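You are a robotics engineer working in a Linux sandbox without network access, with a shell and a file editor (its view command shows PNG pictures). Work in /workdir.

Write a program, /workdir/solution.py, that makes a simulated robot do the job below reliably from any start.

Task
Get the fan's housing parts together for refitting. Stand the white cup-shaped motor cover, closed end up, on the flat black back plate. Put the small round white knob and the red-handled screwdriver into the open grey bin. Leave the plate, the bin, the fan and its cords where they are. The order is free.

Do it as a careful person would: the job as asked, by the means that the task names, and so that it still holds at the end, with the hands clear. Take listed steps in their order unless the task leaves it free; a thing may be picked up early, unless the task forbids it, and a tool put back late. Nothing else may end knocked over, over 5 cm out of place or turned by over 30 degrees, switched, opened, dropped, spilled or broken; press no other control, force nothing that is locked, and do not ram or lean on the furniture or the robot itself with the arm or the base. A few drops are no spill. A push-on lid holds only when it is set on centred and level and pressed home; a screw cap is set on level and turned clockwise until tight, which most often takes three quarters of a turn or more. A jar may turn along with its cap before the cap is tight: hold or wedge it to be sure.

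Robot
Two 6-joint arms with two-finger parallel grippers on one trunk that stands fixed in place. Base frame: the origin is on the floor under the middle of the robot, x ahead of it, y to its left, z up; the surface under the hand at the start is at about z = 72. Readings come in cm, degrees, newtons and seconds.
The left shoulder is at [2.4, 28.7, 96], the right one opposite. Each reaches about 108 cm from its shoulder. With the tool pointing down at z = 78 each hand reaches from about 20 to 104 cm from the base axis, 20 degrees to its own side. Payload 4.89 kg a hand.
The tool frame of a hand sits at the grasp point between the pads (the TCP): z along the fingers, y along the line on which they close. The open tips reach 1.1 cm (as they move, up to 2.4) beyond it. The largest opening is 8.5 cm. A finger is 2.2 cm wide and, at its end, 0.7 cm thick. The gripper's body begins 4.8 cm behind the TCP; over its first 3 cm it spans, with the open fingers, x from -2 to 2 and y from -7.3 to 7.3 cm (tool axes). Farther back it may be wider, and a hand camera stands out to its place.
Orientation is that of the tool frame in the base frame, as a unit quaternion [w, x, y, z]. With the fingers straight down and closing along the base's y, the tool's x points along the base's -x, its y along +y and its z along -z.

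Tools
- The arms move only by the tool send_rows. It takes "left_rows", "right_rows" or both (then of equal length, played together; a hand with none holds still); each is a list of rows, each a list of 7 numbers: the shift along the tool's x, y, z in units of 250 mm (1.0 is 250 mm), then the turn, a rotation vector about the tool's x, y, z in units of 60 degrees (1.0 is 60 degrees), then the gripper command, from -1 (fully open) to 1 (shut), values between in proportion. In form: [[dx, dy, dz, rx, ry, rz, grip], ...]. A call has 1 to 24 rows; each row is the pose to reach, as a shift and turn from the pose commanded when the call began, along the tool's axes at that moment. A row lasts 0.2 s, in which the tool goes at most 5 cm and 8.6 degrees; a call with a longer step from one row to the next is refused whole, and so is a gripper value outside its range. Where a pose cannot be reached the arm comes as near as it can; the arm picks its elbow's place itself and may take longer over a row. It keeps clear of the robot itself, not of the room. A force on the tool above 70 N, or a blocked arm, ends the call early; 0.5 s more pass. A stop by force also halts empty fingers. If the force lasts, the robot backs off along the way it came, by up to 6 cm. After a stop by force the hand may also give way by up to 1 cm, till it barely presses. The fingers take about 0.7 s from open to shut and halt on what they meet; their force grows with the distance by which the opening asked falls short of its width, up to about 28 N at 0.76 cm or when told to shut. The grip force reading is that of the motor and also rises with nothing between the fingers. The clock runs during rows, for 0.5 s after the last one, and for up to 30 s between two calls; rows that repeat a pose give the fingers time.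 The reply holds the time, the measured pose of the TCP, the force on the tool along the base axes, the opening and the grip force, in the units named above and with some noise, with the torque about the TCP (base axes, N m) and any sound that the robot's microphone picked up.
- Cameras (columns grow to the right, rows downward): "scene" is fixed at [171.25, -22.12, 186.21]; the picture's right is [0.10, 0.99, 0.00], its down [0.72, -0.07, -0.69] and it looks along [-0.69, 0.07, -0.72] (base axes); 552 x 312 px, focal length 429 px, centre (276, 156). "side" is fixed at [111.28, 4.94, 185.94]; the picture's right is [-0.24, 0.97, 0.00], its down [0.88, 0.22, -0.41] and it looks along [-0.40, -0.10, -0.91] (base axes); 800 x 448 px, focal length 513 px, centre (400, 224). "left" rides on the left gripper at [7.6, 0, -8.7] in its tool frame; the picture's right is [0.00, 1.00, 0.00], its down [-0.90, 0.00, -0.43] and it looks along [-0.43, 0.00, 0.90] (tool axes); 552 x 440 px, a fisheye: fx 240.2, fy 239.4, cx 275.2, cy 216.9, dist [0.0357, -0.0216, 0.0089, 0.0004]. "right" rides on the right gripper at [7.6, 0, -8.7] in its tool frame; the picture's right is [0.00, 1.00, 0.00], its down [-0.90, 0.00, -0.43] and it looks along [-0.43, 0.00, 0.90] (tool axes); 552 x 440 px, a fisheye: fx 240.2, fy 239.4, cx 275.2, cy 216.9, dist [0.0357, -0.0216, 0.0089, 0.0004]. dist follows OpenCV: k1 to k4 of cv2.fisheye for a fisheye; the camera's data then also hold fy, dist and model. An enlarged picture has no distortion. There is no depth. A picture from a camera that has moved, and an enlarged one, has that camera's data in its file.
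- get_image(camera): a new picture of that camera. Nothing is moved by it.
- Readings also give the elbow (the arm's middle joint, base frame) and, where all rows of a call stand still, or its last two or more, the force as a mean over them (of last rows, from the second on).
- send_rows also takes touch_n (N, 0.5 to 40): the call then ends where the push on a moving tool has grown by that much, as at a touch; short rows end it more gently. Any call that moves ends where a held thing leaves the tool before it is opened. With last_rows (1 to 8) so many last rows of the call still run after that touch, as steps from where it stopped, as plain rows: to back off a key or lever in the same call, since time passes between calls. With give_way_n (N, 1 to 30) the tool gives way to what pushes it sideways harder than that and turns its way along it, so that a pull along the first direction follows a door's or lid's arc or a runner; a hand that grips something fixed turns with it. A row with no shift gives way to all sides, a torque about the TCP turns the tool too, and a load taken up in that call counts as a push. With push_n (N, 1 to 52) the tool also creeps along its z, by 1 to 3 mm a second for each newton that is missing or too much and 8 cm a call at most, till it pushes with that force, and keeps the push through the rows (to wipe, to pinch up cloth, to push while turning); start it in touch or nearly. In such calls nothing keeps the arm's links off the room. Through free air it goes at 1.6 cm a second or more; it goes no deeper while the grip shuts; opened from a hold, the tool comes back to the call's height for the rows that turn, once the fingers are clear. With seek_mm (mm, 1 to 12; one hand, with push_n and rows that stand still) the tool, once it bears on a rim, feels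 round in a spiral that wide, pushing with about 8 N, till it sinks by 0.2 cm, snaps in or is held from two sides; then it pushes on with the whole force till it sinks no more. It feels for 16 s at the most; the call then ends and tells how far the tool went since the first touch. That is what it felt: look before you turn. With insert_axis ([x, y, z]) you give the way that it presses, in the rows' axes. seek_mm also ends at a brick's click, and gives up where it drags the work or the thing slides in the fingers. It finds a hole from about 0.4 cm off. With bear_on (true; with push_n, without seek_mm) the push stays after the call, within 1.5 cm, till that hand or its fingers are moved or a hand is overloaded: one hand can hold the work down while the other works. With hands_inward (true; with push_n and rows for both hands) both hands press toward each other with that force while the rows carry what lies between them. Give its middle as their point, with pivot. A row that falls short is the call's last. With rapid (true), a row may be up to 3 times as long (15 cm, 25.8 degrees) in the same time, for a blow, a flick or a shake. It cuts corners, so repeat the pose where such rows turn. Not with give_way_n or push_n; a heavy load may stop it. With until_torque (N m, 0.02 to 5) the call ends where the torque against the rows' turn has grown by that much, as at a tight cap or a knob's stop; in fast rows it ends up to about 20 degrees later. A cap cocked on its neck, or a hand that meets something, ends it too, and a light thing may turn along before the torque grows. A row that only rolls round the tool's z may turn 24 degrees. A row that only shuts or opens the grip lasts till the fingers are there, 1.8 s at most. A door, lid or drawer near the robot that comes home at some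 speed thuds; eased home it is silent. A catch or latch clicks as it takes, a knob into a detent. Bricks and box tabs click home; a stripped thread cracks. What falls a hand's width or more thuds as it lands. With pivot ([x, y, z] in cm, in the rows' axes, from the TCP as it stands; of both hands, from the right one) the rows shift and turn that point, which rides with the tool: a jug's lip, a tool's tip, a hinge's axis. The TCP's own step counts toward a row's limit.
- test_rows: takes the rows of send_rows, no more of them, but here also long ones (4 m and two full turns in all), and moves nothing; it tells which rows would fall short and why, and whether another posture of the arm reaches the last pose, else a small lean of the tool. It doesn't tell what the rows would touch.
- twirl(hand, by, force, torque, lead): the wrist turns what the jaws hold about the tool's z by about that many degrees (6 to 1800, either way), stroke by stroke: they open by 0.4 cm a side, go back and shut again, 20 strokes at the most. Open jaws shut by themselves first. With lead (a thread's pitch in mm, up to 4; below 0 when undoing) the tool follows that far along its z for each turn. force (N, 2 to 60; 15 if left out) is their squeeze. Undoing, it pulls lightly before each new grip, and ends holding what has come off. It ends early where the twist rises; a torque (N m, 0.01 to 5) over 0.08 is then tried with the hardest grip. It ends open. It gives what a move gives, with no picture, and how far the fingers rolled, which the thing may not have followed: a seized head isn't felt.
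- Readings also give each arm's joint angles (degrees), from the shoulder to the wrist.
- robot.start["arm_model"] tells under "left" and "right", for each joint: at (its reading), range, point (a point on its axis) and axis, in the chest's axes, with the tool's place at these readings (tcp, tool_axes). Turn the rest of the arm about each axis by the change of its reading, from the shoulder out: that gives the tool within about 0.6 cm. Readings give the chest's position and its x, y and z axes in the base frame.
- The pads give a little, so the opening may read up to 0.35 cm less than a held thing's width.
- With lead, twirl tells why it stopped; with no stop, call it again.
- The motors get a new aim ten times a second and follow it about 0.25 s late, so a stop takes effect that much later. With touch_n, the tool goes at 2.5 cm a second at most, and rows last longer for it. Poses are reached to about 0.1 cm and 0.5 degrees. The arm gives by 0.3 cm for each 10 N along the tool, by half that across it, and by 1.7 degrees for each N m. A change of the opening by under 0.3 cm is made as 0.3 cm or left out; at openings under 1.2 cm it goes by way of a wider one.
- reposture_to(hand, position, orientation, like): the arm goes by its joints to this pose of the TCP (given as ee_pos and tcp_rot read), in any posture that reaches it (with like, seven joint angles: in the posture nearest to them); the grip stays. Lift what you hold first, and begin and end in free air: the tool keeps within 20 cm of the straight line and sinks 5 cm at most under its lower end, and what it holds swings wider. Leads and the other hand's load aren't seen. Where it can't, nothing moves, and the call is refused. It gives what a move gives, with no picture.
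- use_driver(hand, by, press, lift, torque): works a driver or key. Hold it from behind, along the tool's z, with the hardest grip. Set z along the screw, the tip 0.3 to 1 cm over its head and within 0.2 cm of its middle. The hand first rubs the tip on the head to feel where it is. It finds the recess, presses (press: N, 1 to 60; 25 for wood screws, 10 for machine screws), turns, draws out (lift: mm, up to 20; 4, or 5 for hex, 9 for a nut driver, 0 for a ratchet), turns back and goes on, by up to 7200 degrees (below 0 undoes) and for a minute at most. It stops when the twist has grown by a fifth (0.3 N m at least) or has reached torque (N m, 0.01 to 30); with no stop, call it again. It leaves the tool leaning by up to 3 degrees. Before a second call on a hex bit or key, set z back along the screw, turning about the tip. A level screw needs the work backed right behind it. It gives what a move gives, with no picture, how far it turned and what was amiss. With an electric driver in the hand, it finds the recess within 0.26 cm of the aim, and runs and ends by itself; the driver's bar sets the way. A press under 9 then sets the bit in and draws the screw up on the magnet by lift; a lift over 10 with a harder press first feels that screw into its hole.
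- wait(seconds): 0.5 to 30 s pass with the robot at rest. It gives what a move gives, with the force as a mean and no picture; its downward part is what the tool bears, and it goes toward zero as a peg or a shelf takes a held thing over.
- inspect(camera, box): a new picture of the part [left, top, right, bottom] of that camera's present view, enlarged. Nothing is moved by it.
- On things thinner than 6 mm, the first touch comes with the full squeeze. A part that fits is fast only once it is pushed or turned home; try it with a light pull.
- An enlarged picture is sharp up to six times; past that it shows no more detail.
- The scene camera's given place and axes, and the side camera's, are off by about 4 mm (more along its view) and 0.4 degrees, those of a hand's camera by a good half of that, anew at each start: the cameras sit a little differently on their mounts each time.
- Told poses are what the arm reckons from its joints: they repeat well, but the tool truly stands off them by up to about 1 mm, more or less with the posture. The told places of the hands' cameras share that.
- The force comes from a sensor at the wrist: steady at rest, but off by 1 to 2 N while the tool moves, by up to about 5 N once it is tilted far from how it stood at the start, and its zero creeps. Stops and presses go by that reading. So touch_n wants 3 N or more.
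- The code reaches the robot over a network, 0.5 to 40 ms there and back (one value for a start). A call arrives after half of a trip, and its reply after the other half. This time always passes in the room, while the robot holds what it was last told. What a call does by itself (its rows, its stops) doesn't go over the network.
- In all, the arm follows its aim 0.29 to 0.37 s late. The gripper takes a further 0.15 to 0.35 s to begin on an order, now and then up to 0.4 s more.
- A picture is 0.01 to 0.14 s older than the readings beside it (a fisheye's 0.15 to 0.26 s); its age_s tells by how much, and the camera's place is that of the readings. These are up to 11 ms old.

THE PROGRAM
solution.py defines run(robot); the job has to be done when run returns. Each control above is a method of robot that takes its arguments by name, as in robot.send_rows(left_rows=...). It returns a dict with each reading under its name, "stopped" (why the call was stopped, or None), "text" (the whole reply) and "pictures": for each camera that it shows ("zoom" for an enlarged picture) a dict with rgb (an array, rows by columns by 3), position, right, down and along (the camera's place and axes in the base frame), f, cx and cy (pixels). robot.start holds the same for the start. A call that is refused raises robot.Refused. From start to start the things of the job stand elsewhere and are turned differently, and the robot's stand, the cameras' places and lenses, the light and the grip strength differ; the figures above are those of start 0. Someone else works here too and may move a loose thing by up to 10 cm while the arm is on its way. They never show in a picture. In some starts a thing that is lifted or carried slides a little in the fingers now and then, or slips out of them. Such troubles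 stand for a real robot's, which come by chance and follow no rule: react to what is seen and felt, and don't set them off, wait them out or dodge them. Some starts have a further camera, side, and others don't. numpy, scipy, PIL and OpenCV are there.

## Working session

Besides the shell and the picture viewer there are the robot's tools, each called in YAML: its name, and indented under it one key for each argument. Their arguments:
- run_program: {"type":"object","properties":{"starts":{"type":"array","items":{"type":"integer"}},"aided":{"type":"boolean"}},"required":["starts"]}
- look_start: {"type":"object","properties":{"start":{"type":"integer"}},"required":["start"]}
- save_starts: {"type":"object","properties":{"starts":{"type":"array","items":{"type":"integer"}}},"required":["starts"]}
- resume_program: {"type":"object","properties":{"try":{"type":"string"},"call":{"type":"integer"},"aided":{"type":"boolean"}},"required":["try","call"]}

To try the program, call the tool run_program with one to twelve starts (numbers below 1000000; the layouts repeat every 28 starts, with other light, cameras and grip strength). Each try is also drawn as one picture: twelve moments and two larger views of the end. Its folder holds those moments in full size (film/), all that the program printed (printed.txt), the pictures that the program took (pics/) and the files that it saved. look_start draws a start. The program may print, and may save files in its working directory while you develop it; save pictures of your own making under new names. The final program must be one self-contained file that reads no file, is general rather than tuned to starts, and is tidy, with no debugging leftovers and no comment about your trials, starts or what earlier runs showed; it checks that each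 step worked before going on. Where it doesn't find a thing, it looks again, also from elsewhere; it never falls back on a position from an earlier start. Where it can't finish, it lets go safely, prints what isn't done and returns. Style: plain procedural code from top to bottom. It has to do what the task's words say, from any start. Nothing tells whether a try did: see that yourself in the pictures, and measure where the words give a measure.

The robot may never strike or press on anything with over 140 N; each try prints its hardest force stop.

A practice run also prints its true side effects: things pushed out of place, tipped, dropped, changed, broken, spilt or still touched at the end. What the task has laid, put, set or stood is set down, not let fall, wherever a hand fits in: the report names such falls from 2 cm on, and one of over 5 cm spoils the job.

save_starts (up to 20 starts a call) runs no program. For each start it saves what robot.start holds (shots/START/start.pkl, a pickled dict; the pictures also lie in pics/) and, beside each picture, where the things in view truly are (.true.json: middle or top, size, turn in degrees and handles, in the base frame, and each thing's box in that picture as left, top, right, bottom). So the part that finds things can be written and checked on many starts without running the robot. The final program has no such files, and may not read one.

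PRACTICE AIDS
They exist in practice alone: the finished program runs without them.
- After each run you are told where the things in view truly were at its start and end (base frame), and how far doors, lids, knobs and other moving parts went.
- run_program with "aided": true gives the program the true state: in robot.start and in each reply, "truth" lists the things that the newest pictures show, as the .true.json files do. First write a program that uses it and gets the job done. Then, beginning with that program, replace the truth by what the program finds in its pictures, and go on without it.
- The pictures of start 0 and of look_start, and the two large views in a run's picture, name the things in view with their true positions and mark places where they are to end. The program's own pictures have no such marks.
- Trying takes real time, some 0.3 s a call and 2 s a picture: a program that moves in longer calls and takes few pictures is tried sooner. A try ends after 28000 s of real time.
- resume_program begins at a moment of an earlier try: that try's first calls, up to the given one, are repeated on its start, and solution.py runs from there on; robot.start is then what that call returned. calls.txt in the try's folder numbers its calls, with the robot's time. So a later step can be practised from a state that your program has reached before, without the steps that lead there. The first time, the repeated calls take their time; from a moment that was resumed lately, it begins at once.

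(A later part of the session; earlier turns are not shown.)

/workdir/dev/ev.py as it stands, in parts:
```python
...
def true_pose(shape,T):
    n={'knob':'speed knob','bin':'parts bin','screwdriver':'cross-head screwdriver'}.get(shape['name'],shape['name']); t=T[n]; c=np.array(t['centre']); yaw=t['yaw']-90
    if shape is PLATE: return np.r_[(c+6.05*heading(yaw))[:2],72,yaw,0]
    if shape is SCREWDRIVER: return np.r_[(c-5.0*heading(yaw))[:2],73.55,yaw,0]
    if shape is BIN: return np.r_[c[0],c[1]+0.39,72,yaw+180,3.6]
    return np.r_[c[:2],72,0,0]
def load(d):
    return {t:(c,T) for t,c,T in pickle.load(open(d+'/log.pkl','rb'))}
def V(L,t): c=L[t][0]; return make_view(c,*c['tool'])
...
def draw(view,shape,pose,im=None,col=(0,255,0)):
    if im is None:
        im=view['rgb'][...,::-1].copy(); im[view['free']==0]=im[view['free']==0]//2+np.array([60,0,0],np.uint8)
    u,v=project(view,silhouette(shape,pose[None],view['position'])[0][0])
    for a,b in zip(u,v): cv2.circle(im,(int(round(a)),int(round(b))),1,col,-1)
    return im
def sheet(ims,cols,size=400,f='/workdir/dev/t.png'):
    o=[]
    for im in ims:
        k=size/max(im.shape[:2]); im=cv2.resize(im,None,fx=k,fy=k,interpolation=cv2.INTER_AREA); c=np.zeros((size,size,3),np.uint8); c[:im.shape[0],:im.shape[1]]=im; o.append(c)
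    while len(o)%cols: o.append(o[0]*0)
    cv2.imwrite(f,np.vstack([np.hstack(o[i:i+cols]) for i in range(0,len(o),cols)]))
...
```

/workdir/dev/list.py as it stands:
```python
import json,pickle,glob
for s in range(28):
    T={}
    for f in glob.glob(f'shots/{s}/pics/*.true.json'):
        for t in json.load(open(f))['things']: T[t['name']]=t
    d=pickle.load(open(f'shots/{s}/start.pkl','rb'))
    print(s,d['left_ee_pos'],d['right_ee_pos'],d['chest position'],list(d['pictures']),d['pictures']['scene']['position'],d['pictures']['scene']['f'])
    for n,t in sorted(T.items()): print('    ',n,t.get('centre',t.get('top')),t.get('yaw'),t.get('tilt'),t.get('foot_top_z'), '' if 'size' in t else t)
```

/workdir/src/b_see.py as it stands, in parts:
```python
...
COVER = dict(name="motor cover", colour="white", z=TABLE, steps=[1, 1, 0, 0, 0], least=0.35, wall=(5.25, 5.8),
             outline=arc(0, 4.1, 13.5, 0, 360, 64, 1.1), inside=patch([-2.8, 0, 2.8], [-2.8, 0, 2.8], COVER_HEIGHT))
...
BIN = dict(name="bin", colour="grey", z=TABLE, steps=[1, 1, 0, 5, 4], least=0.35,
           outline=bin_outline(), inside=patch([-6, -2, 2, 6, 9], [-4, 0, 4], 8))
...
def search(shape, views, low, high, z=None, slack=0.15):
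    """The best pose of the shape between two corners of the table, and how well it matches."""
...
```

```bash
cd /workdir && python dev/ev.py; python dev/list.py | head -40; ls runs/010_start35 runs/010_start35/pics
```

```text
bin R1 0.9s 0.70[-0.46 -1.85 -0.1 -7.7] 0.65[-0.04 -0.83 -0.3 -3.2] 0.62[-0.35 -1.18 -0.5 -6.0] 0.65[0.05 -1.89 -0.6 -9.0] 0.65[-0.50 -1.58 0.4 -7.0] 0.71[-0.30 -1.44 -0.1 -4.4]
bin bin 0.5s 0.53[-0.32 -2.34 0.5 -10.9] 0.54[0.02 0.55 0.0 3.1] 0.68[-0.27 0.24 0.1 0.9] 0.53[0.00 -2.27 0.3 -11.9] 0.58[-0.39 -1.88 0.2 -8.7] 0.65[-0.29 -0.18 0.1 1.5]
bin binz 0.6s 0.58[-0.36 -1.97 0.3 -8.6] 0.62[0.01 0.74 0.4 2.8] 0.72[-0.20 0.44 0.2 1.7] 0.60[0.04 -1.85 0.4 -11.6] 0.63[-0.36 -1.74 0.3 -8.2] 0.65[-0.42 -1.92 0.1 -8.7]
screw R2 0.2s 0.76[-0.04 -0.33 -0.2] 0.76[0.47 0.09 0.1] 0.78[-0.09 0.01 -0.6] 0.75[0.61 0.14 -0.4] 0.76[-0.17 -0.38 -0.2] 0.77[-0.16 -0.48 -0.2]
screw sd17 0.2s 0.66[-0.19 -0.11 -0.2] 0.64[0.14 0.06 0.2] 0.71[-0.04 0.10 -0.3] 0.57[0.25 0.15 -0.1] 0.67[-0.06 -0.20 -0.2] 0.64[-0.02 -0.38 -0.2]
screw sd8 0.2s 0.59[-0.34 -0.06 -0.1] 0.55[-0.03 0.10 0.1] 0.65[-0.06 0.11 -0.2] 0.53[0.22 0.19 -0.2] 0.60[-0.24 -0.11 -0.2] 0.56[-0.13 -0.25 -0.2]
screw sd8z 0.4s 0.56[-0.35 -0.03 -0.2] 0.54[-0.04 0.15 0.0] 0.62[-0.08 0.15 -0.1] 0.47[0.26 0.28 -0.5] 0.58[-0.23 -0.07 -0.2] 0.52[-0.12 -0.20 -0.2]
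knob R1 0.2s 0.79[-0.14 -0.27] 0.75[0.19 0.00] 0.74[-0.05 0.06] 0.80[0.27 0.16] 0.61[-0.34 -0.26] 0.70[-0.10 -0.57]
knob knob20 0.1s 0.69[-0.32 0.21] 0.78[0.05 -0.21] 0.67[0.01 -0.07] 0.82[-0.21 -0.49] 0.75[-0.25 -0.25] 0.70[-0.38 -0.21]
knob knob9 0.1s 0.49[-0.19 0.38] 0.60[0.05 -0.12] 0.61[0.05 0.08] 0.44[-0.19 -0.67] 0.71[-0.10 -0.24] 0.58[-0.29 -0.14]
knob knob9z 0.3s 0.45[-0.15 0.33] 0.59[0.10 -0.24] 0.63[0.09 -0.01] 0.41[-0.15 -0.72] 0.70[-0.06 -0.25] 0.54[-0.24 -0.30]
back  L1 0.4s 0.71[-0.35 0.02 -0.1] 0.78[-0.04 -0.31 -0.8] 0.76[-0.68 -0.14 -0.5] 0.79[-0.11 0.01 0.2] 0.67[-0.08 -0.10 0.4] 0.73[-0.33 -0.25 -0.9]
back  plate 0.2s 0.74[-0.31 -0.24 -0.7] 0.70[0.19 0.06 0.6] 0.60[-0.15 0.20 1.3] 0.81[0.29 0.12 0.2] 0.62[-0.33 -0.27 -1.8] 0.67[-0.06 -0.52 1.0]
back  platez 0.2s 0.76[-0.20 -0.20 -0.2] 0.76[0.26 0.15 0.8] 0.66[-0.07 0.23 0.9] 0.73[0.41 0.24 0.2] 0.73[-0.20 -0.16 -1.1] 0.74[-0.00 -0.44 0.8]
motor L1 L2 0.8s 0.61[-0.46 -0.26] 0.68[-0.26 -0.26] 0.61[-0.55 -0.12] 0.69[-0.33 -0.02] 0.51[0.02 -0.69] 0.55[-0.70 -0.60]
motor cover22 0.2s 0.47[-0.24 -0.06] 0.64[-0.38 -0.16] 0.61[-0.36 0.14] 0.57[-0.29 -0.25] 0.47[0.05 0.10] 0.54[-0.54 -0.02]
motor cover13 0.2s 0.52[0.01 0.05] 0.63[-0.24 -0.01] 0.70[-0.27 6.93] 0.67[-0.08 -0.11] 0.35[0.11 -0.04] 0.57[-0.45 0.05]
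motor cover13z 0.2s 0.53[0.04 -0.01] 0.64[-0.16 -0.06] 0.77[-0.24 6.85] 0.72[-0.02 -0.15] 0.33[0.18 -0.04] 0.62[-0.41 -0.02]
0 [57.64, 14.0, 110.49] [50.66, -38.19, 110.58] [0.01, 0.0, 95.99] ['scene', 'right', 'left', 'side'] [171.25 -22.12 186.21] 428.6
     back plate [65.6, 1.2, 72.4] 150.0 0 [72.0, 72.9] 
     cross-head screwdriver [97.5, -24.4, 73.3] 93.0 93 [71.2, 75.4] 
     motor cover [63.3, 28.6, 79.3] -35.0 0 [72.0, 86.5] 
     parts bin [67.4, -45.1, 78.7] -89.0 4 [72.0, 85.4] 
     speed knob [68.9, -24.8, 73.7] -43.0 0 [72.0, 75.5] 
1 [53.73, 15.99, 113.4] [48.0, -28.98, 115.18] [0.0, 0.0, 96.0] ['scene', 'right', 'left', 'side'] [ 81.26 -54.1  171.42] 272.4
     back plate [53.3, 8.0, 72.4] -71.0 0 [72.0, 72.9] 
     cross-head screwdriver [92.5, -19.4, 73.3] 93.0 93 [71.2, 75.4] 
     motor cover [63.6, 34.6, 79.3] 5.0 0 [72.0, 86.5] 
     parts bin [62.4, -40.1, 78.7] -89.0 4 [72.0, 85.4] 
     speed knob [59.4, -18.8, 73.7] -111.0 0 [72.0, 75.5] 
2 [49.38, 26.56, 112.46] [58.47, -16.69, 112.94] [0.01, -0.01, 96.0] ['scene', 'right', 'left', 'side'] [143.92 -11.62 162.78] 303.6
     back plate [65.4, 14.7, 72.4] -154.0 0 [72.0, 72.9] 
     cross-head screwdriver [102.5, -9.4, 73.3] 93.0 93 [71.2, 75.4] 
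     motor cover [64.0, 55.9, 79.3] -116.0 0 [72.0, 86.5] 
     parts bin [72.4, -30.1, 78.7] -89.0 4 [72.0, 85.4] 
     speed knob [60.3, -7.7, 73.7] -143.0 0 [72.0, 75.5] 
3 [57.36, 15.49, 106.83] [59.47, -29.63, 106.17] [-0.0, -0.01, 95.99] ['scene', 'right', 'left', 'side'] [119.21   2.26 173.9 ] 315.6
     back plate [50.8, 5.6, 72.4] 34.0 0 [72.0, 72.9] 
     cross-head screwdriver [87.5, -14.4, 73.3] 93.0 93 [71.2, 75.4] 
     fan rotor [96.5, 12.8, 89.9] None None None {'name': 'fan rotor', 'centre': [96.5, 12.8, 89.9], 'moves': 'turns', 'axis': [0.6, -0.17, -0.78], 'pivot': [96.3, 12.9, 90.2], 'now': 0.0, 'shut_open': [0.0, 360.0], 'box': [170, 289, 346, 376]}
     front guard [94.3, 12.9, 93.0] 18.0 39 [71.3, 114.8] 
     mains cord [85.0, -17.8, 73.1] None None None {'name': 'mains cord', 'centre': [85.0, -17.8, 73.1], 'corners': [[111.6, -24.8, 83.0], [99.5, -4.1, 72.9], [66.2, -10.3, 72.3], [66.0, -27.2, 73.1]], 'top_z': 83.1, 'box': [87, 187, 200, 316]}
     motor cover [59.0, 43.3, 79.3] 30.0 0 [72.0, 86.5] 
     parts bin [57.4, -35.1, 78.7] -89.0 4 [72.0, 85.4] 
     pivot bolt [73.3, 8.9, 72.5] -93.0 94 [71.7, 73.3] 
     pivot nut [75.0, 12.1, 72.3] -70.0 0 [72.0, 72.6] 
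     speed knob [53.6, -22.6, 73.7] -173.0 0 [72.0, 75.5] 
     swing cord toggle [81.1, -20.0, 72.5] -98.0 81 [71.4, 73.6] 
4 [58.42, 18.3, 107.18] [57.48, -38.08, 112.15] [-0.01, -0.01, 96.02] ['scene', 'right', 'left', 'side'] [103.16 -66.26 161.92] 291.2
     back plate [47.6, 6.2, 72.4] 96.0 0 [72.0, 72.9] 
     cross-head screwdriver [87.5, -24.4, 73.3] 93.0 93 [71.2, 75.4] 
     fan rotor [96.5, 2.8, 89.9] None None None {'name': 'fan rotor', 'centre': [96.5, 2.8, 89.9], 'moves': 'turns', 'axis': [0.6, -0.17, -0.78], 'pivot': [96.3, 2.9, 90.2], 'now': 0.0, 'shut_open': [0.0, 360.0], 'box': [134, 292, 289, 377]}
     front guard [94.3, 2.9, 93.0] 18.0 39 [71.3, 114.8] 
     motor cover [51.8, 43.2, 79.3] -91.0 0 [72.0, 86.5] 
     parts bin [57.4, -45.1, 78.7] -89.0 4 [72.0, 85.4] 
     pivot bolt [73.3, -1.1, 72.5] -93.0 94 [71.7, 73.3] 
     speed knob [41.9, -27.6, 73.7] -21.0 0 [72.0, 75.5] 
5 [46.66, 8.26, 114.4] [46.81, -38.59, 114.6] [0.0, 0.01, 96.0] ['scene', 'right', 'left', 'side'] [111.91  12.69 174.13] 329.0
runs/010_start35:
calls.txt
film
film.png
log.pkl
pics
printed.txt
solution.py

runs/010_start35/pics:
000_left.json
000_left.png
000_right.json
000_right.png
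000_scene.json
000_scene.png
000_side.json
000_side.png
002_right.json
002_right.png
003_left.json
003_left.png
004_scene.json
004_scene.png
006_right.json
006_right.png
007_left.json
007_left.png
009_right.json
009_right.png
010_zoom.json
010_zoom.png
014_right.json
014_right.png
016_right.json
016_right.png
017_zoom.json
017_zoom.png
021_right.json
021_right.png
023_right.json
023_right.png
024_zoom.json
024_zoom.png
028_right.json
028_right.png
029_zoom.json
029_zoom.png
033_left.json
033_left.png
035_left.json
035_left.png
036_zoom.json
036_zoom.png
```

View /workdir/start0/pics/000_scene.png

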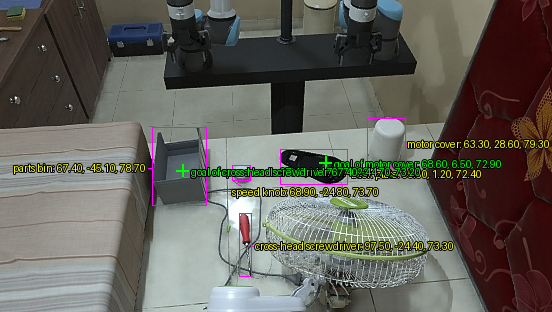

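View /workdir/start0/pics/000_side.png

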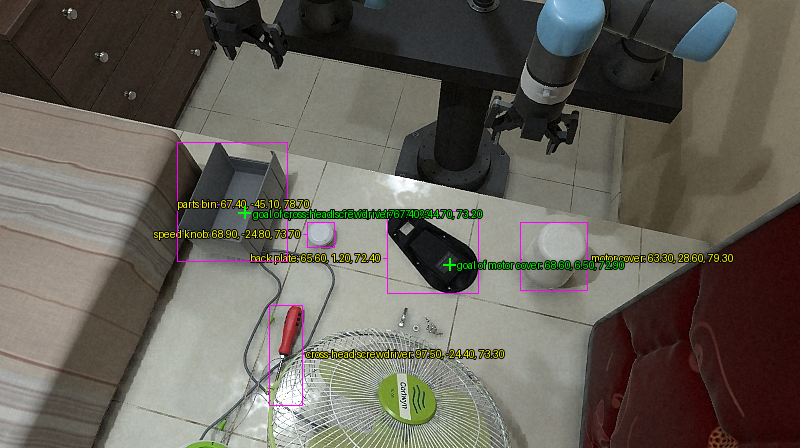

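```bash
cd /workdir && cat > dev/t1.py <<'E'
exec(open('/workdir/dev/ev.py').read().split("if __name__")[0])
D=sorted(glob.glob('runs/010_*')); Ls=[load(d) for d in D]
ims=[]
for L in Ls:
    v=V(L,'cover13'); q=true_pose(COVER,L['cover13'][1]); p,s=search(COVER,[v],q[:2]-12,q[:2]+12)
    print(q,p,s,L['cover22'][1]['motor cover']['centre'],L['cover13z'][1]['motor cover'])
    im=draw(v,COVER,q); im=draw(v,COVER,p,im,(0,0,255)); ims.append(im)
sheet(ims,3,552)
E
python dev/t1.py
```

```text
[59.  43.3 72.   0.   0. ] [59.   43.36 72.    0.    0.  ] 0.5164645735274735 [59.0, 43.3, 79.3] {'name': 'motor cover', 'centre': [59.0, 43.3, 79.3], 'size': [11.8, 11.5, 14.6], 'yaw': 30.0, 'tilt': 0, 'foot_top_z': [72.0, 86.5]}
[53.9 47.8 72.   0.   0. ] [53.65 47.77 72.    0.    0.  ] 0.6280262349238842 [51.8, 43.2, 79.3] {'name': 'motor cover', 'centre': [53.9, 47.8, 79.3], 'size': [11.8, 11.5, 14.6], 'yaw': -89.0, 'tilt': 0, 'foot_top_z': [72.0, 86.5]}
[58.2 31.1 72.   0.   0. ] [57.93 38.01 72.    0.    0.  ] 0.7014366468293625 [58.4, 40.1, 79.3] {'name': 'motor cover', 'centre': [58.2, 31.1, 79.3], 'size': [11.8, 11.5, 14.6], 'yaw': -147.0, 'tilt': 0, 'foot_top_z': [72.0, 86.5]}
[56.2 51.9 72.   0.   0. ] [56.11 51.77 72.    0.    0.  ] 0.6682520862695978 [56.2, 51.9, 79.3] {'name': 'motor cover', 'centre': [56.2, 51.9, 79.3], 'size': [11.8, 11.5, 14.6], 'yaw': -66.0, 'tilt': 0, 'foot_top_z': [72.0, 86.5]}
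[43.4 39.9 72.   0.   0. ] [43.52 39.86 72.    0.    0.  ] 0.3495858725074919 [43.4, 39.9, 79.3] {'name': 'motor cover', 'centre': [43.4, 39.9, 79.3], 'size': [11.8, 11.5, 14.6], 'yaw': 6.0, 'tilt': 0, 'foot_top_z': [72.0, 86.5]}
[57.9 33.4 72.   0.   0. ] [57.46 33.46 72.    0.    0.  ] 0.574784775317205 [57.9, 33.4, 79.3] {'name': 'motor cover', 'centre': [57.9, 33.4, 79.3], 'size': [11.8, 11.5, 14.6], 'yaw': -67.0, 'tilt': 0, 'foot_top_z': [72.0, 86.5]}
```

View /workdir/dev/t.png

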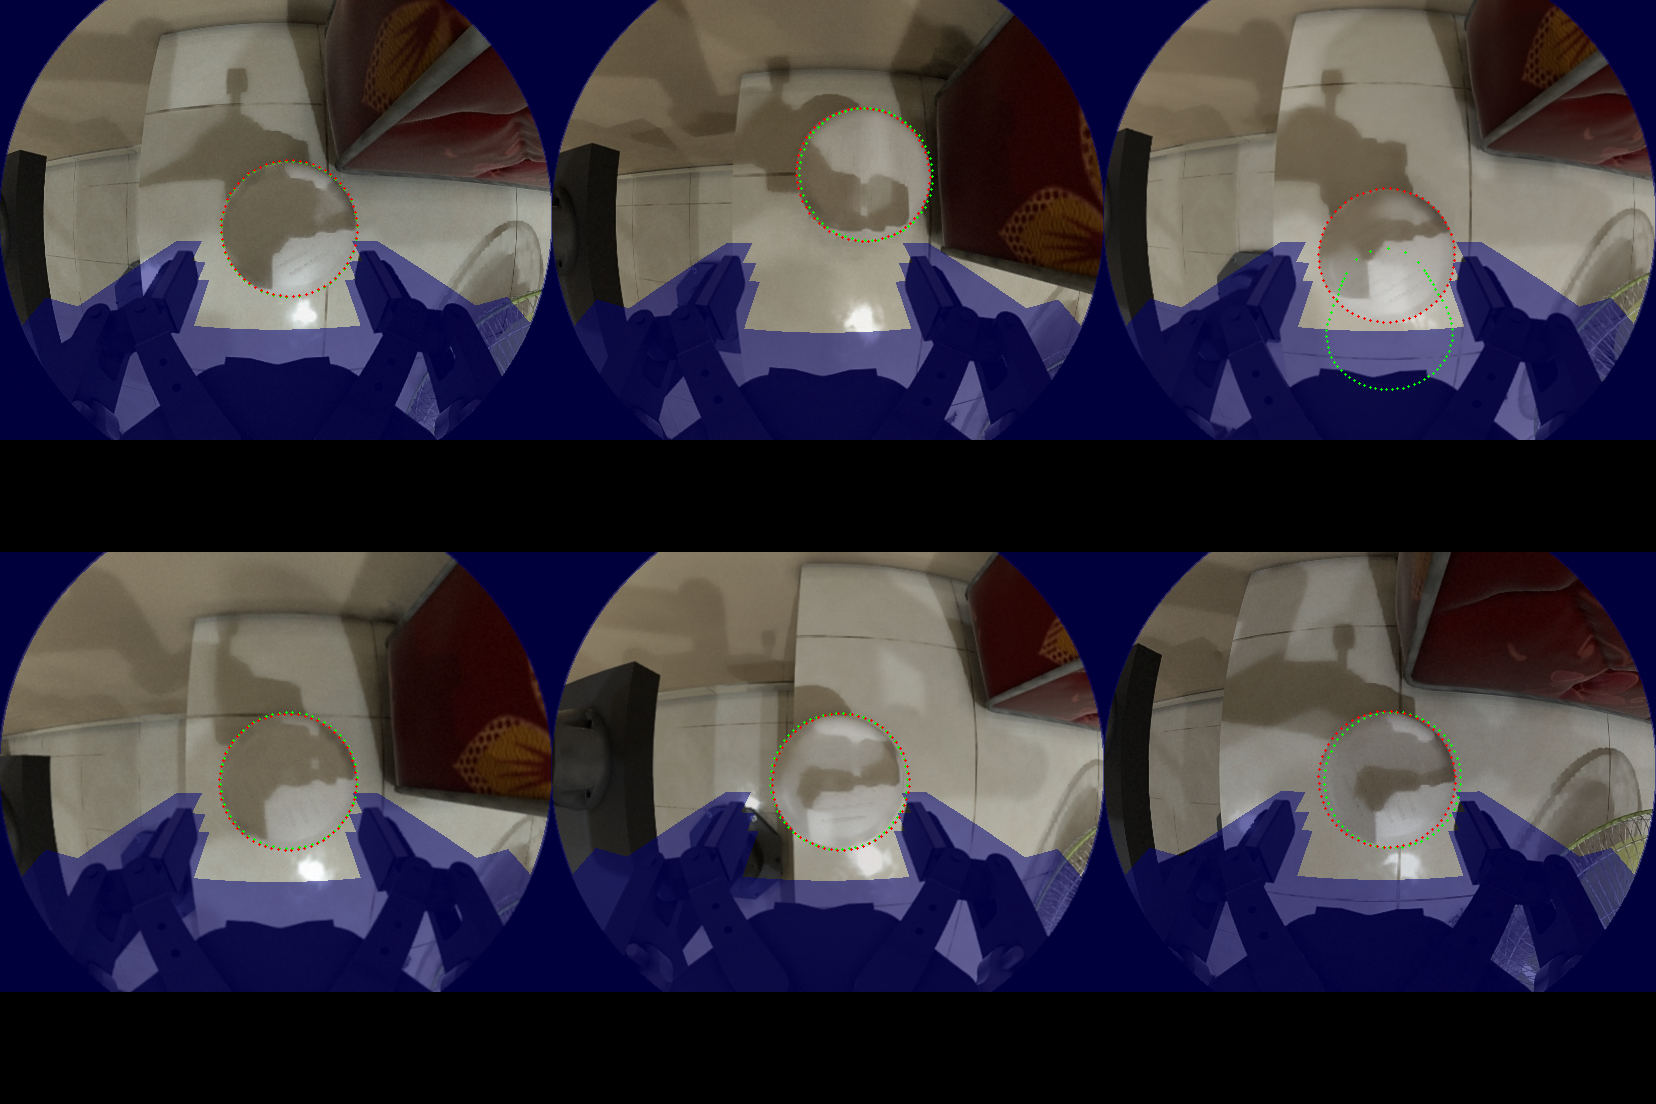

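```bash
cd /workdir && cat > dev/t1.py <<'E'
exec(open('/workdir/dev/ev.py').read().split("if __name__")[0])
D=sorted(glob.glob('runs/010_*')); Ls=[load(d) for d in D]
ims=[]
for L in Ls:
    v=V(L,'binz'); q=true_pose(BIN,L['binz'][1]); p,s=search(BIN,[v],q[:2]-12,q[:2]+12)
    print(q,p,s,v['rgb'].shape,v['f'],v['position'])
    im=draw(v,BIN,q); im=draw(v,BIN,p,im,(0,0,255)); ims.append(im)
sheet(ims,3,600)
E
python dev/t1.py
```

```text
[ 57.4  -34.71  72.     1.     3.6 ] [ 57.01 -34.38  72.     0.88   7.95] 0.5425907248015456 (552, 552, 3) 418.9 [ 50.79 -34.09 111.1 ]
[ 57.4  -44.71  72.     1.     3.6 ] [ 57.58 -46.32  72.     0.88  -5.25] 0.47214903909104333 (552, 552, 3) 416.1 [ 50.83 -44.17 111.08]
[ 62.4  -34.71  72.     1.     3.6 ] [ 62.14 -35.72  72.     1.38  -2.55] 0.5735775638012343 (552, 552, 3) 418.1 [ 55.84 -34.04 111.16]
[ 62.4  -34.71  72.     1.     3.6 ] [ 62.35 -35.12  72.     1.75  -0.75] 0.5582998918328683 (552, 552, 3) 416.9 [ 55.7  -34.02 111.09]
[ 57.4  -34.71  72.     1.     3.6 ] [ 57.06 -36.5   72.     1.31  -4.9 ] 0.6315173039131675 (552, 552, 3) 419.8 [ 50.78 -34.15 111.19]
[ 52.4  -39.71  72.     1.     3.6 ] [ 51.99 -41.61  72.     1.12  -4.95] 0.6491946127430376 (552, 552, 3) 415.3 [ 45.63 -39.05 111.01]
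```

View /workdir/dev/t.png

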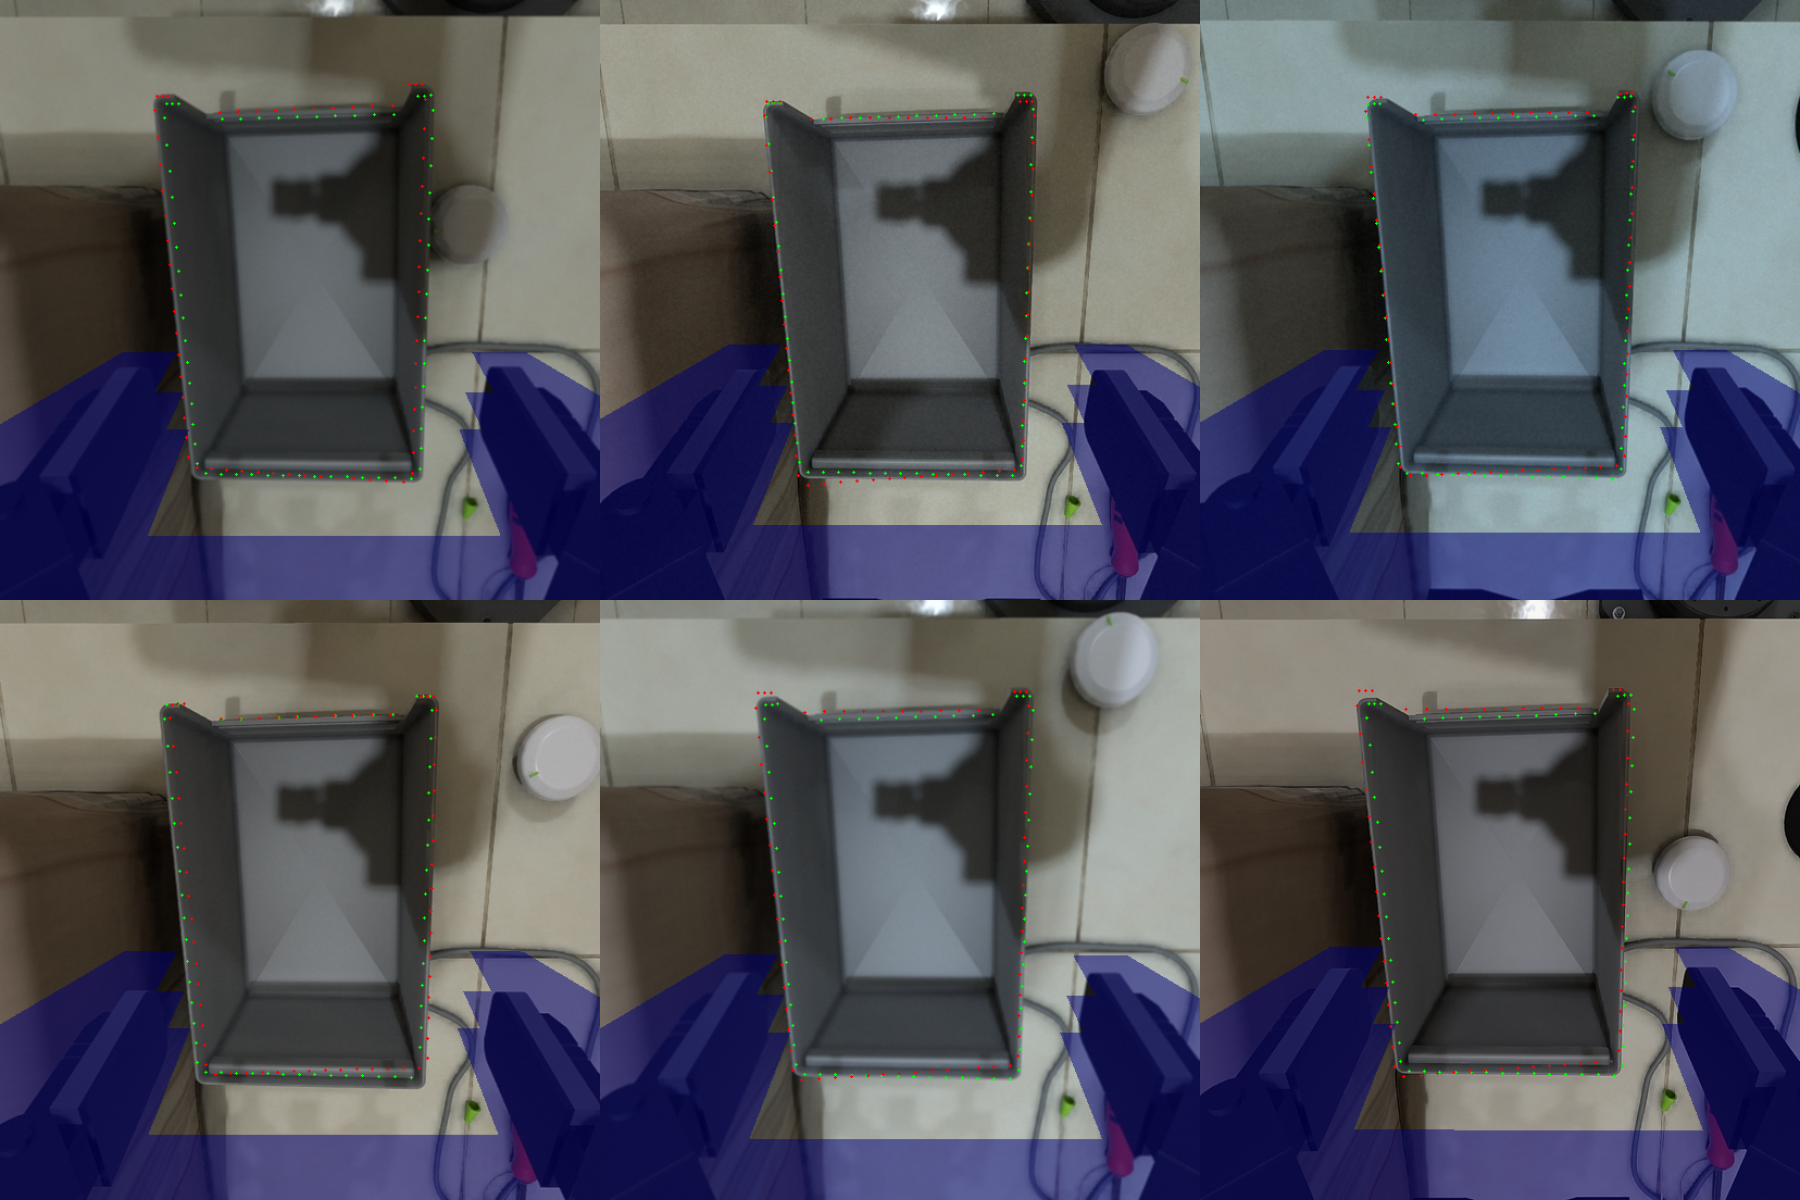

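```bash
cd /workdir && cat > dev/t1.py <<'E'
exec(open('/workdir/dev/ev.py').read().split("if __name__")[0])
ims=[]; acc=[]
for s in range(28):
    r=pickle.load(open(f'shots/{s}/start.pkl','rb'))
    for h in('left','right'):
        c=r['pictures'][h]; q=r[h+'_tcp_rot']; R=Rotation.from_quat([*q[1:],q[0]]).as_matrix()
        if s<8: print(s,h,R.T@(c['position']-r[h+'_ee_pos']),np.round(R.T@c['along'],3),np.round(R.T@c['right'],3),c['f'],c['fy'],c['cx'],c['cy'],c['dist'],c['rgb'].shape,r[h+'_gripper_width'])
        if s<4: ims.append(cv2.resize(c['rgb'][220:440,60:490,::-1],None,fx=2,fy=2,interpolation=cv2.INTER_CUBIC))
cv2.imwrite('dev/t.png',np.clip(np.vstack([np.hstack(ims[i:i+2]) for i in range(0,8,2)])*1.5,0,255))
E
python dev/t1.py
```

```text
0 left [ 7.67 -0.   -8.72] [-0.43 -0.    0.9 ] [-0.  1.  0.] 240.2 239.4 275.2 216.9 [ 0.04 -0.02  0.01  0.  ] (440, 552, 3) 8.52
0 right [ 7.61  0.07 -8.7 ] [-0.43 -0.    0.9 ] [-0.  1.  0.] 240.2 239.4 275.2 216.9 [ 0.04 -0.02  0.01  0.  ] (440, 552, 3) 8.52
1 left [ 7.49  0.02 -8.73] [-0.43 -0.    0.9 ] [-0.  1.  0.] 240.2 239.4 275.2 216.9 [ 0.04 -0.02  0.01  0.  ] (440, 552, 3) 8.53
1 right [ 7.57 -0.02 -8.72] [-0.43  0.    0.9 ] [0. 1. 0.] 240.2 239.4 275.2 216.9 [ 0.04 -0.02  0.01  0.  ] (440, 552, 3) 8.53
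2 left [ 7.55 -0.09 -8.73] [-0.43 -0.    0.9 ] [-0.  1.  0.] 240.2 239.4 275.2 216.9 [ 0.04 -0.02  0.01  0.  ] (440, 552, 3) 8.53
2 right [ 7.59 -0.02 -8.71] [-0.43 -0.    0.9 ] [-0.  1.  0.] 240.2 239.4 275.2 216.9 [ 0.04 -0.02  0.01  0.  ] (440, 552, 3) 8.53
3 left [ 7.59 -0.07 -8.74] [-0.43 -0.    0.9 ] [0. 1. 0.] 240.2 239.4 275.2 216.9 [ 0.04 -0.02  0.01  0.  ] (440, 552, 3) 8.52
3 right [ 7.6  -0.01 -8.75] [-0.43  0.    0.9 ] [ 0.  1. -0.] 240.2 239.4 275.2 216.9 [ 0.04 -0.02  0.01  0.  ] (440, 552, 3) 8.52
4 left [ 7.57 -0.09 -8.75] [-0.43  0.    0.9 ] [-0.  1. -0.] 240.2 239.4 275.2 216.9 [ 0.04 -0.02  0.01  0.  ] (440, 552, 3) 8.51
4 right [ 7.6   0.01 -8.73] [-0.43  0.    0.9 ] [-0.  1. -0.] 240.2 239.4 275.2 216.9 [ 0.04 -0.02  0.01  0.  ] (440, 552, 3) 8.51
5 left [ 7.51  0.08 -8.74] [-0.43 -0.    0.9 ] [0. 1. 0.] 240.2 239.4 275.2 216.9 [ 0.04 -0.02  0.01  0.  ] (440, 552, 3) 8.51
5 right [ 7.52 -0.02 -8.76] [-0.43  0.    0.9 ] [0. 1. 0.] 240.2 239.4 275.2 216.9 [ 0.04 -0.02  0.01  0.  ] (440, 552, 3) 8.51
6 left [ 7.59 -0.11 -8.74] [-0.43  0.    0.9 ] [-0.  1. -0.] 240.2 239.4 275.2 216.9 [ 0.04 -0.02  0.01  0.  ] (440, 552, 3) 8.52
6 right [ 7.61  0.01 -8.72] [-0.43  0.    0.9 ] [-0.  1. -0.] 240.2 239.4 275.2 216.9 [ 0.04 -0.02  0.01  0.  ] (440, 552, 3) 8.52
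7 left [ 7.51  0.12 -8.74] [-0.43 -0.    0.9 ] [-0.  1.  0.] 240.2 239.4 275.2 216.9 [ 0.04 -0.02  0.01  0.  ] (440, 552, 3) 8.51
7 right [ 7.51  0.01 -8.76] [-0.43 -0.    0.9 ] [-0.  1.  0.] 240.2 239.4 275.2 216.9 [ 0.04 -0.02  0.01  0.  ] (440, 552, 3) 8.51[ WARN:0@0.318] global loadsave.cpp:1063 imwrite_ Unsupported depth image for selected encoder is fallbacked to CV_8U.
```

View /workdir/dev/t.png

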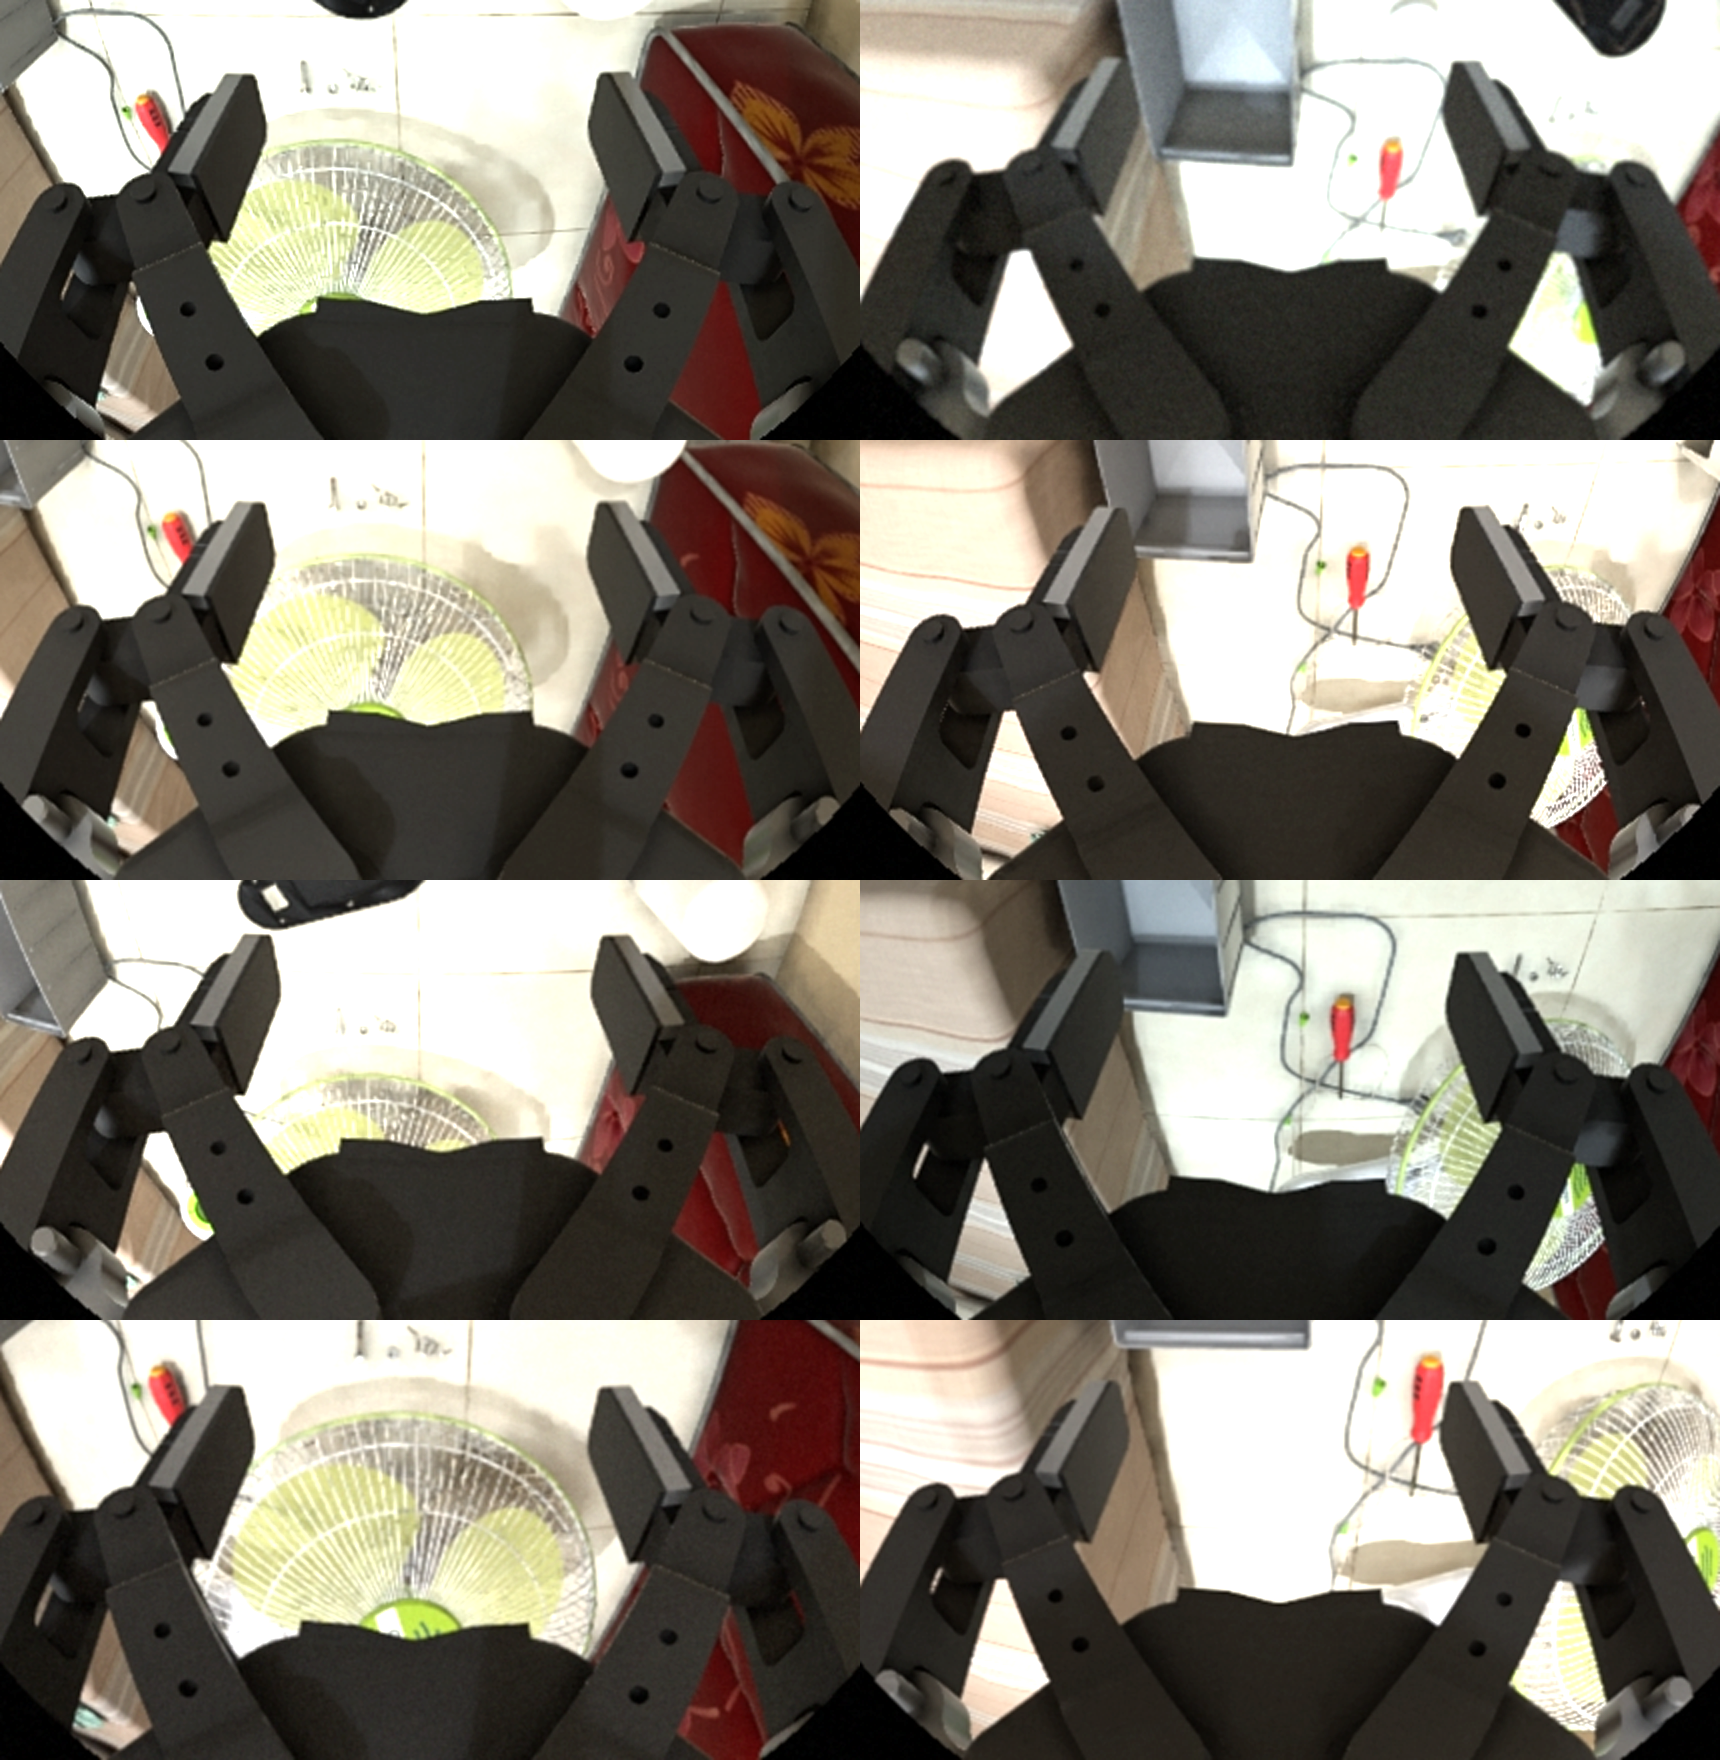

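```bash
cd /workdir && cat > dev/t1.py <<'E'
exec(open('/workdir/dev/ev.py').read().split("if __name__")[0])
D=sorted(glob.glob('runs/010_*')); Ls=[load(d) for d in D]
for L in Ls[:3]:
    for t,(c,T) in L.items():
        if c.get('tool') and t[-1]!='z':
            p,R,w=c['tool']; print(t,R.T@(c['position']-p),np.round(R.T@c['along'],4).tolist(),np.round(R.T@c['right'],4).tolist(),w,c.get('age_s'))
    print()
E
python dev/t1.py
```

```text
R1 [ 7.59  0.05 -8.74] [-0.4287, 0.0018, 0.9034] [0.0014, 1.0, -0.0013] 8.53 0.225
L1 [ 7.63 -0.07 -8.72] [-0.4298, 0.0017, 0.9029] [0.0012, 1.0, -0.0014] 8.53 0.203
R2 [ 7.59  0.   -8.72] [-0.4292, 0.0018, 0.9033] [0.0016, 1.0, -0.0012] 8.53 0.204
L2 [ 7.65 -0.04 -8.76] [-0.4299, 0.0009, 0.9029] [0.0015, 1.0, -0.0002] 8.53 0.216
bin [ 7.62  0.01 -8.72] [-0.4297, 0.001, 0.903] [0.0004, 1.0, -0.001] 8.53 0.22
sd17 [ 7.58  0.05 -8.75] [-0.4304, 0.0002, 0.9027] [-0.0012, 1.0, -0.0008] 5.25 0.212
sd8 [ 7.58  0.03 -8.75] [-0.4285, 0.0007, 0.9035] [-0.0006, 1.0001, -0.001] 5.25 0.209
knob20 [ 7.59 -0.02 -8.7 ] [-0.4307, 0.0002, 0.9025] [0.0005, 1.0, 0.0001] 8.53 0.209
knob9 [ 7.6  -0.03 -8.74] [-0.4295, -0.0018, 0.9031] [0.0007, 1.0, 0.0023] 8.53 0.206
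plate [ 7.6   0.01 -8.71] [-0.4295, 0.0016, 0.9031] [0.0018, 1.0, -0.0011] 8.53 0.229
cover22 [ 7.55 -0.1  -8.74] [-0.4298, -0.0007, 0.903] [-0.0002, 1.0, 0.0006] 8.53 0.219
cover13 [ 7.57 -0.08 -8.76] [-0.431, 0.0001, 0.9024] [-0.0003, 1.0, -0.0002] 8.53 0.216

R1 [ 7.51 -0.01 -8.73] [-0.4311, -0.001, 0.9023] [0.0011, 1.0, 0.0016] 8.52 0.17
L1 [ 7.56  0.08 -8.76] [-0.4299, 0.0003, 0.9029] [0.001, 1.0, 0.0001] 8.52 0.16
R2 [ 7.48 -0.03 -8.73] [-0.4297, -0.0007, 0.903] [-0.0003, 1.0, 0.0007] 8.52 0.171
L2 [ 7.54  0.06 -8.73] [-0.4304, 0.0001, 0.9026] [0.0002, 1.0, 0.0] 8.52 0.162
bin [ 7.5   0.01 -8.75] [-0.4308, -0.0002, 0.9025] [-0.0008, 1.0, -0.0001] 8.52 0.162
sd17 [ 7.51 -0.01 -8.69] [-0.4305, -0.0009, 0.9026] [-0.001, 1.0, 0.0006] 5.25 0.18
sd8 [ 7.54  0.03 -8.68] [-0.431, 0.0004, 0.9024] [0.0003, 1.0, -0.0002] 5.25 0.163
knob20 [ 7.57  0.09 -8.74] [-0.4312, -0.001, 0.9022] [-0.0008, 1.0, 0.0008] 8.52 0.167
knob9 [ 7.54  0.05 -8.74] [-0.4302, 0.0, 0.9028] [-0.0, 1.0, 0.0] 8.52 0.183
plate [ 7.51 -0.   -8.76] [-0.4304, -0.0006, 0.9026] [0.001, 1.0, 0.001] 8.52 0.178
cover22 [ 7.65  0.03 -8.69] [-0.4302, 0.0005, 0.9028] [0.0009, 1.0, -0.0001] 8.52 0.161
cover13 [ 7.64 -0.01 -8.69] [-0.4315, 0.0006, 0.9022] [0.0004, 1.0, -0.0005] 8.52 0.177

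R1 [ 7.57  0.05 -8.7 ] [-0.4301, -0.0007, 0.9028] [-0.0001, 1.0, 0.0007] 8.51 0.178
L1 [ 7.62  0.   -8.74] [-0.4302, -0.0003, 0.9027] [0.0001, 1.0, 0.0004] 8.51 0.189
R2 [ 7.6   0.04 -8.72] [-0.4316, -0.0002, 0.9021] [0.0005, 1.0, 0.0005] 8.51 0.196
L2 [ 7.64 -0.03 -8.76] [-0.4305, 0.001, 0.9025] [0.0016, 1.0, -0.0003] 8.51 0.207
bin [ 7.58  0.08 -8.72] [-0.4313, -0.0017, 0.9022] [-0.0007, 1.0, 0.0015] 8.51 0.19
sd17 [ 7.57  0.04 -8.71] [-0.4316, 0.0003, 0.9022] [0.0009, 1.0, 0.0002] 5.2 0.182
sd8 [ 7.56  0.04 -8.74] [-0.4298, -0.0005, 0.9029] [0.0002, 1.0, 0.0006] 5.25 0.198
knob20 [ 7.6  -0.01 -8.73] [-0.4302, 0.0001, 0.9027] [0.0003, 1.0, 0.0001] 8.51 0.186
knob9 [ 7.62 -0.01 -8.74] [-0.4308, 0.0014, 0.9025] [0.0006, 1.0, -0.0012] 8.51 0.192
plate [ 7.57  0.02 -8.72] [-0.4294, 0.0008, 0.9032] [-0.0002, 1.0, -0.001] 8.51 0.189
cover22 [ 7.56 -0.05 -8.72] [-0.4316, 0.0, 0.9021] [0.0014, 1.0, 0.0005] 8.51 0.181
cover13 [ 7.58 -0.08 -8.74] [-0.4292, 0.001, 0.9032] [0.0001, 1.0, -0.001] 8.51 0.198
```

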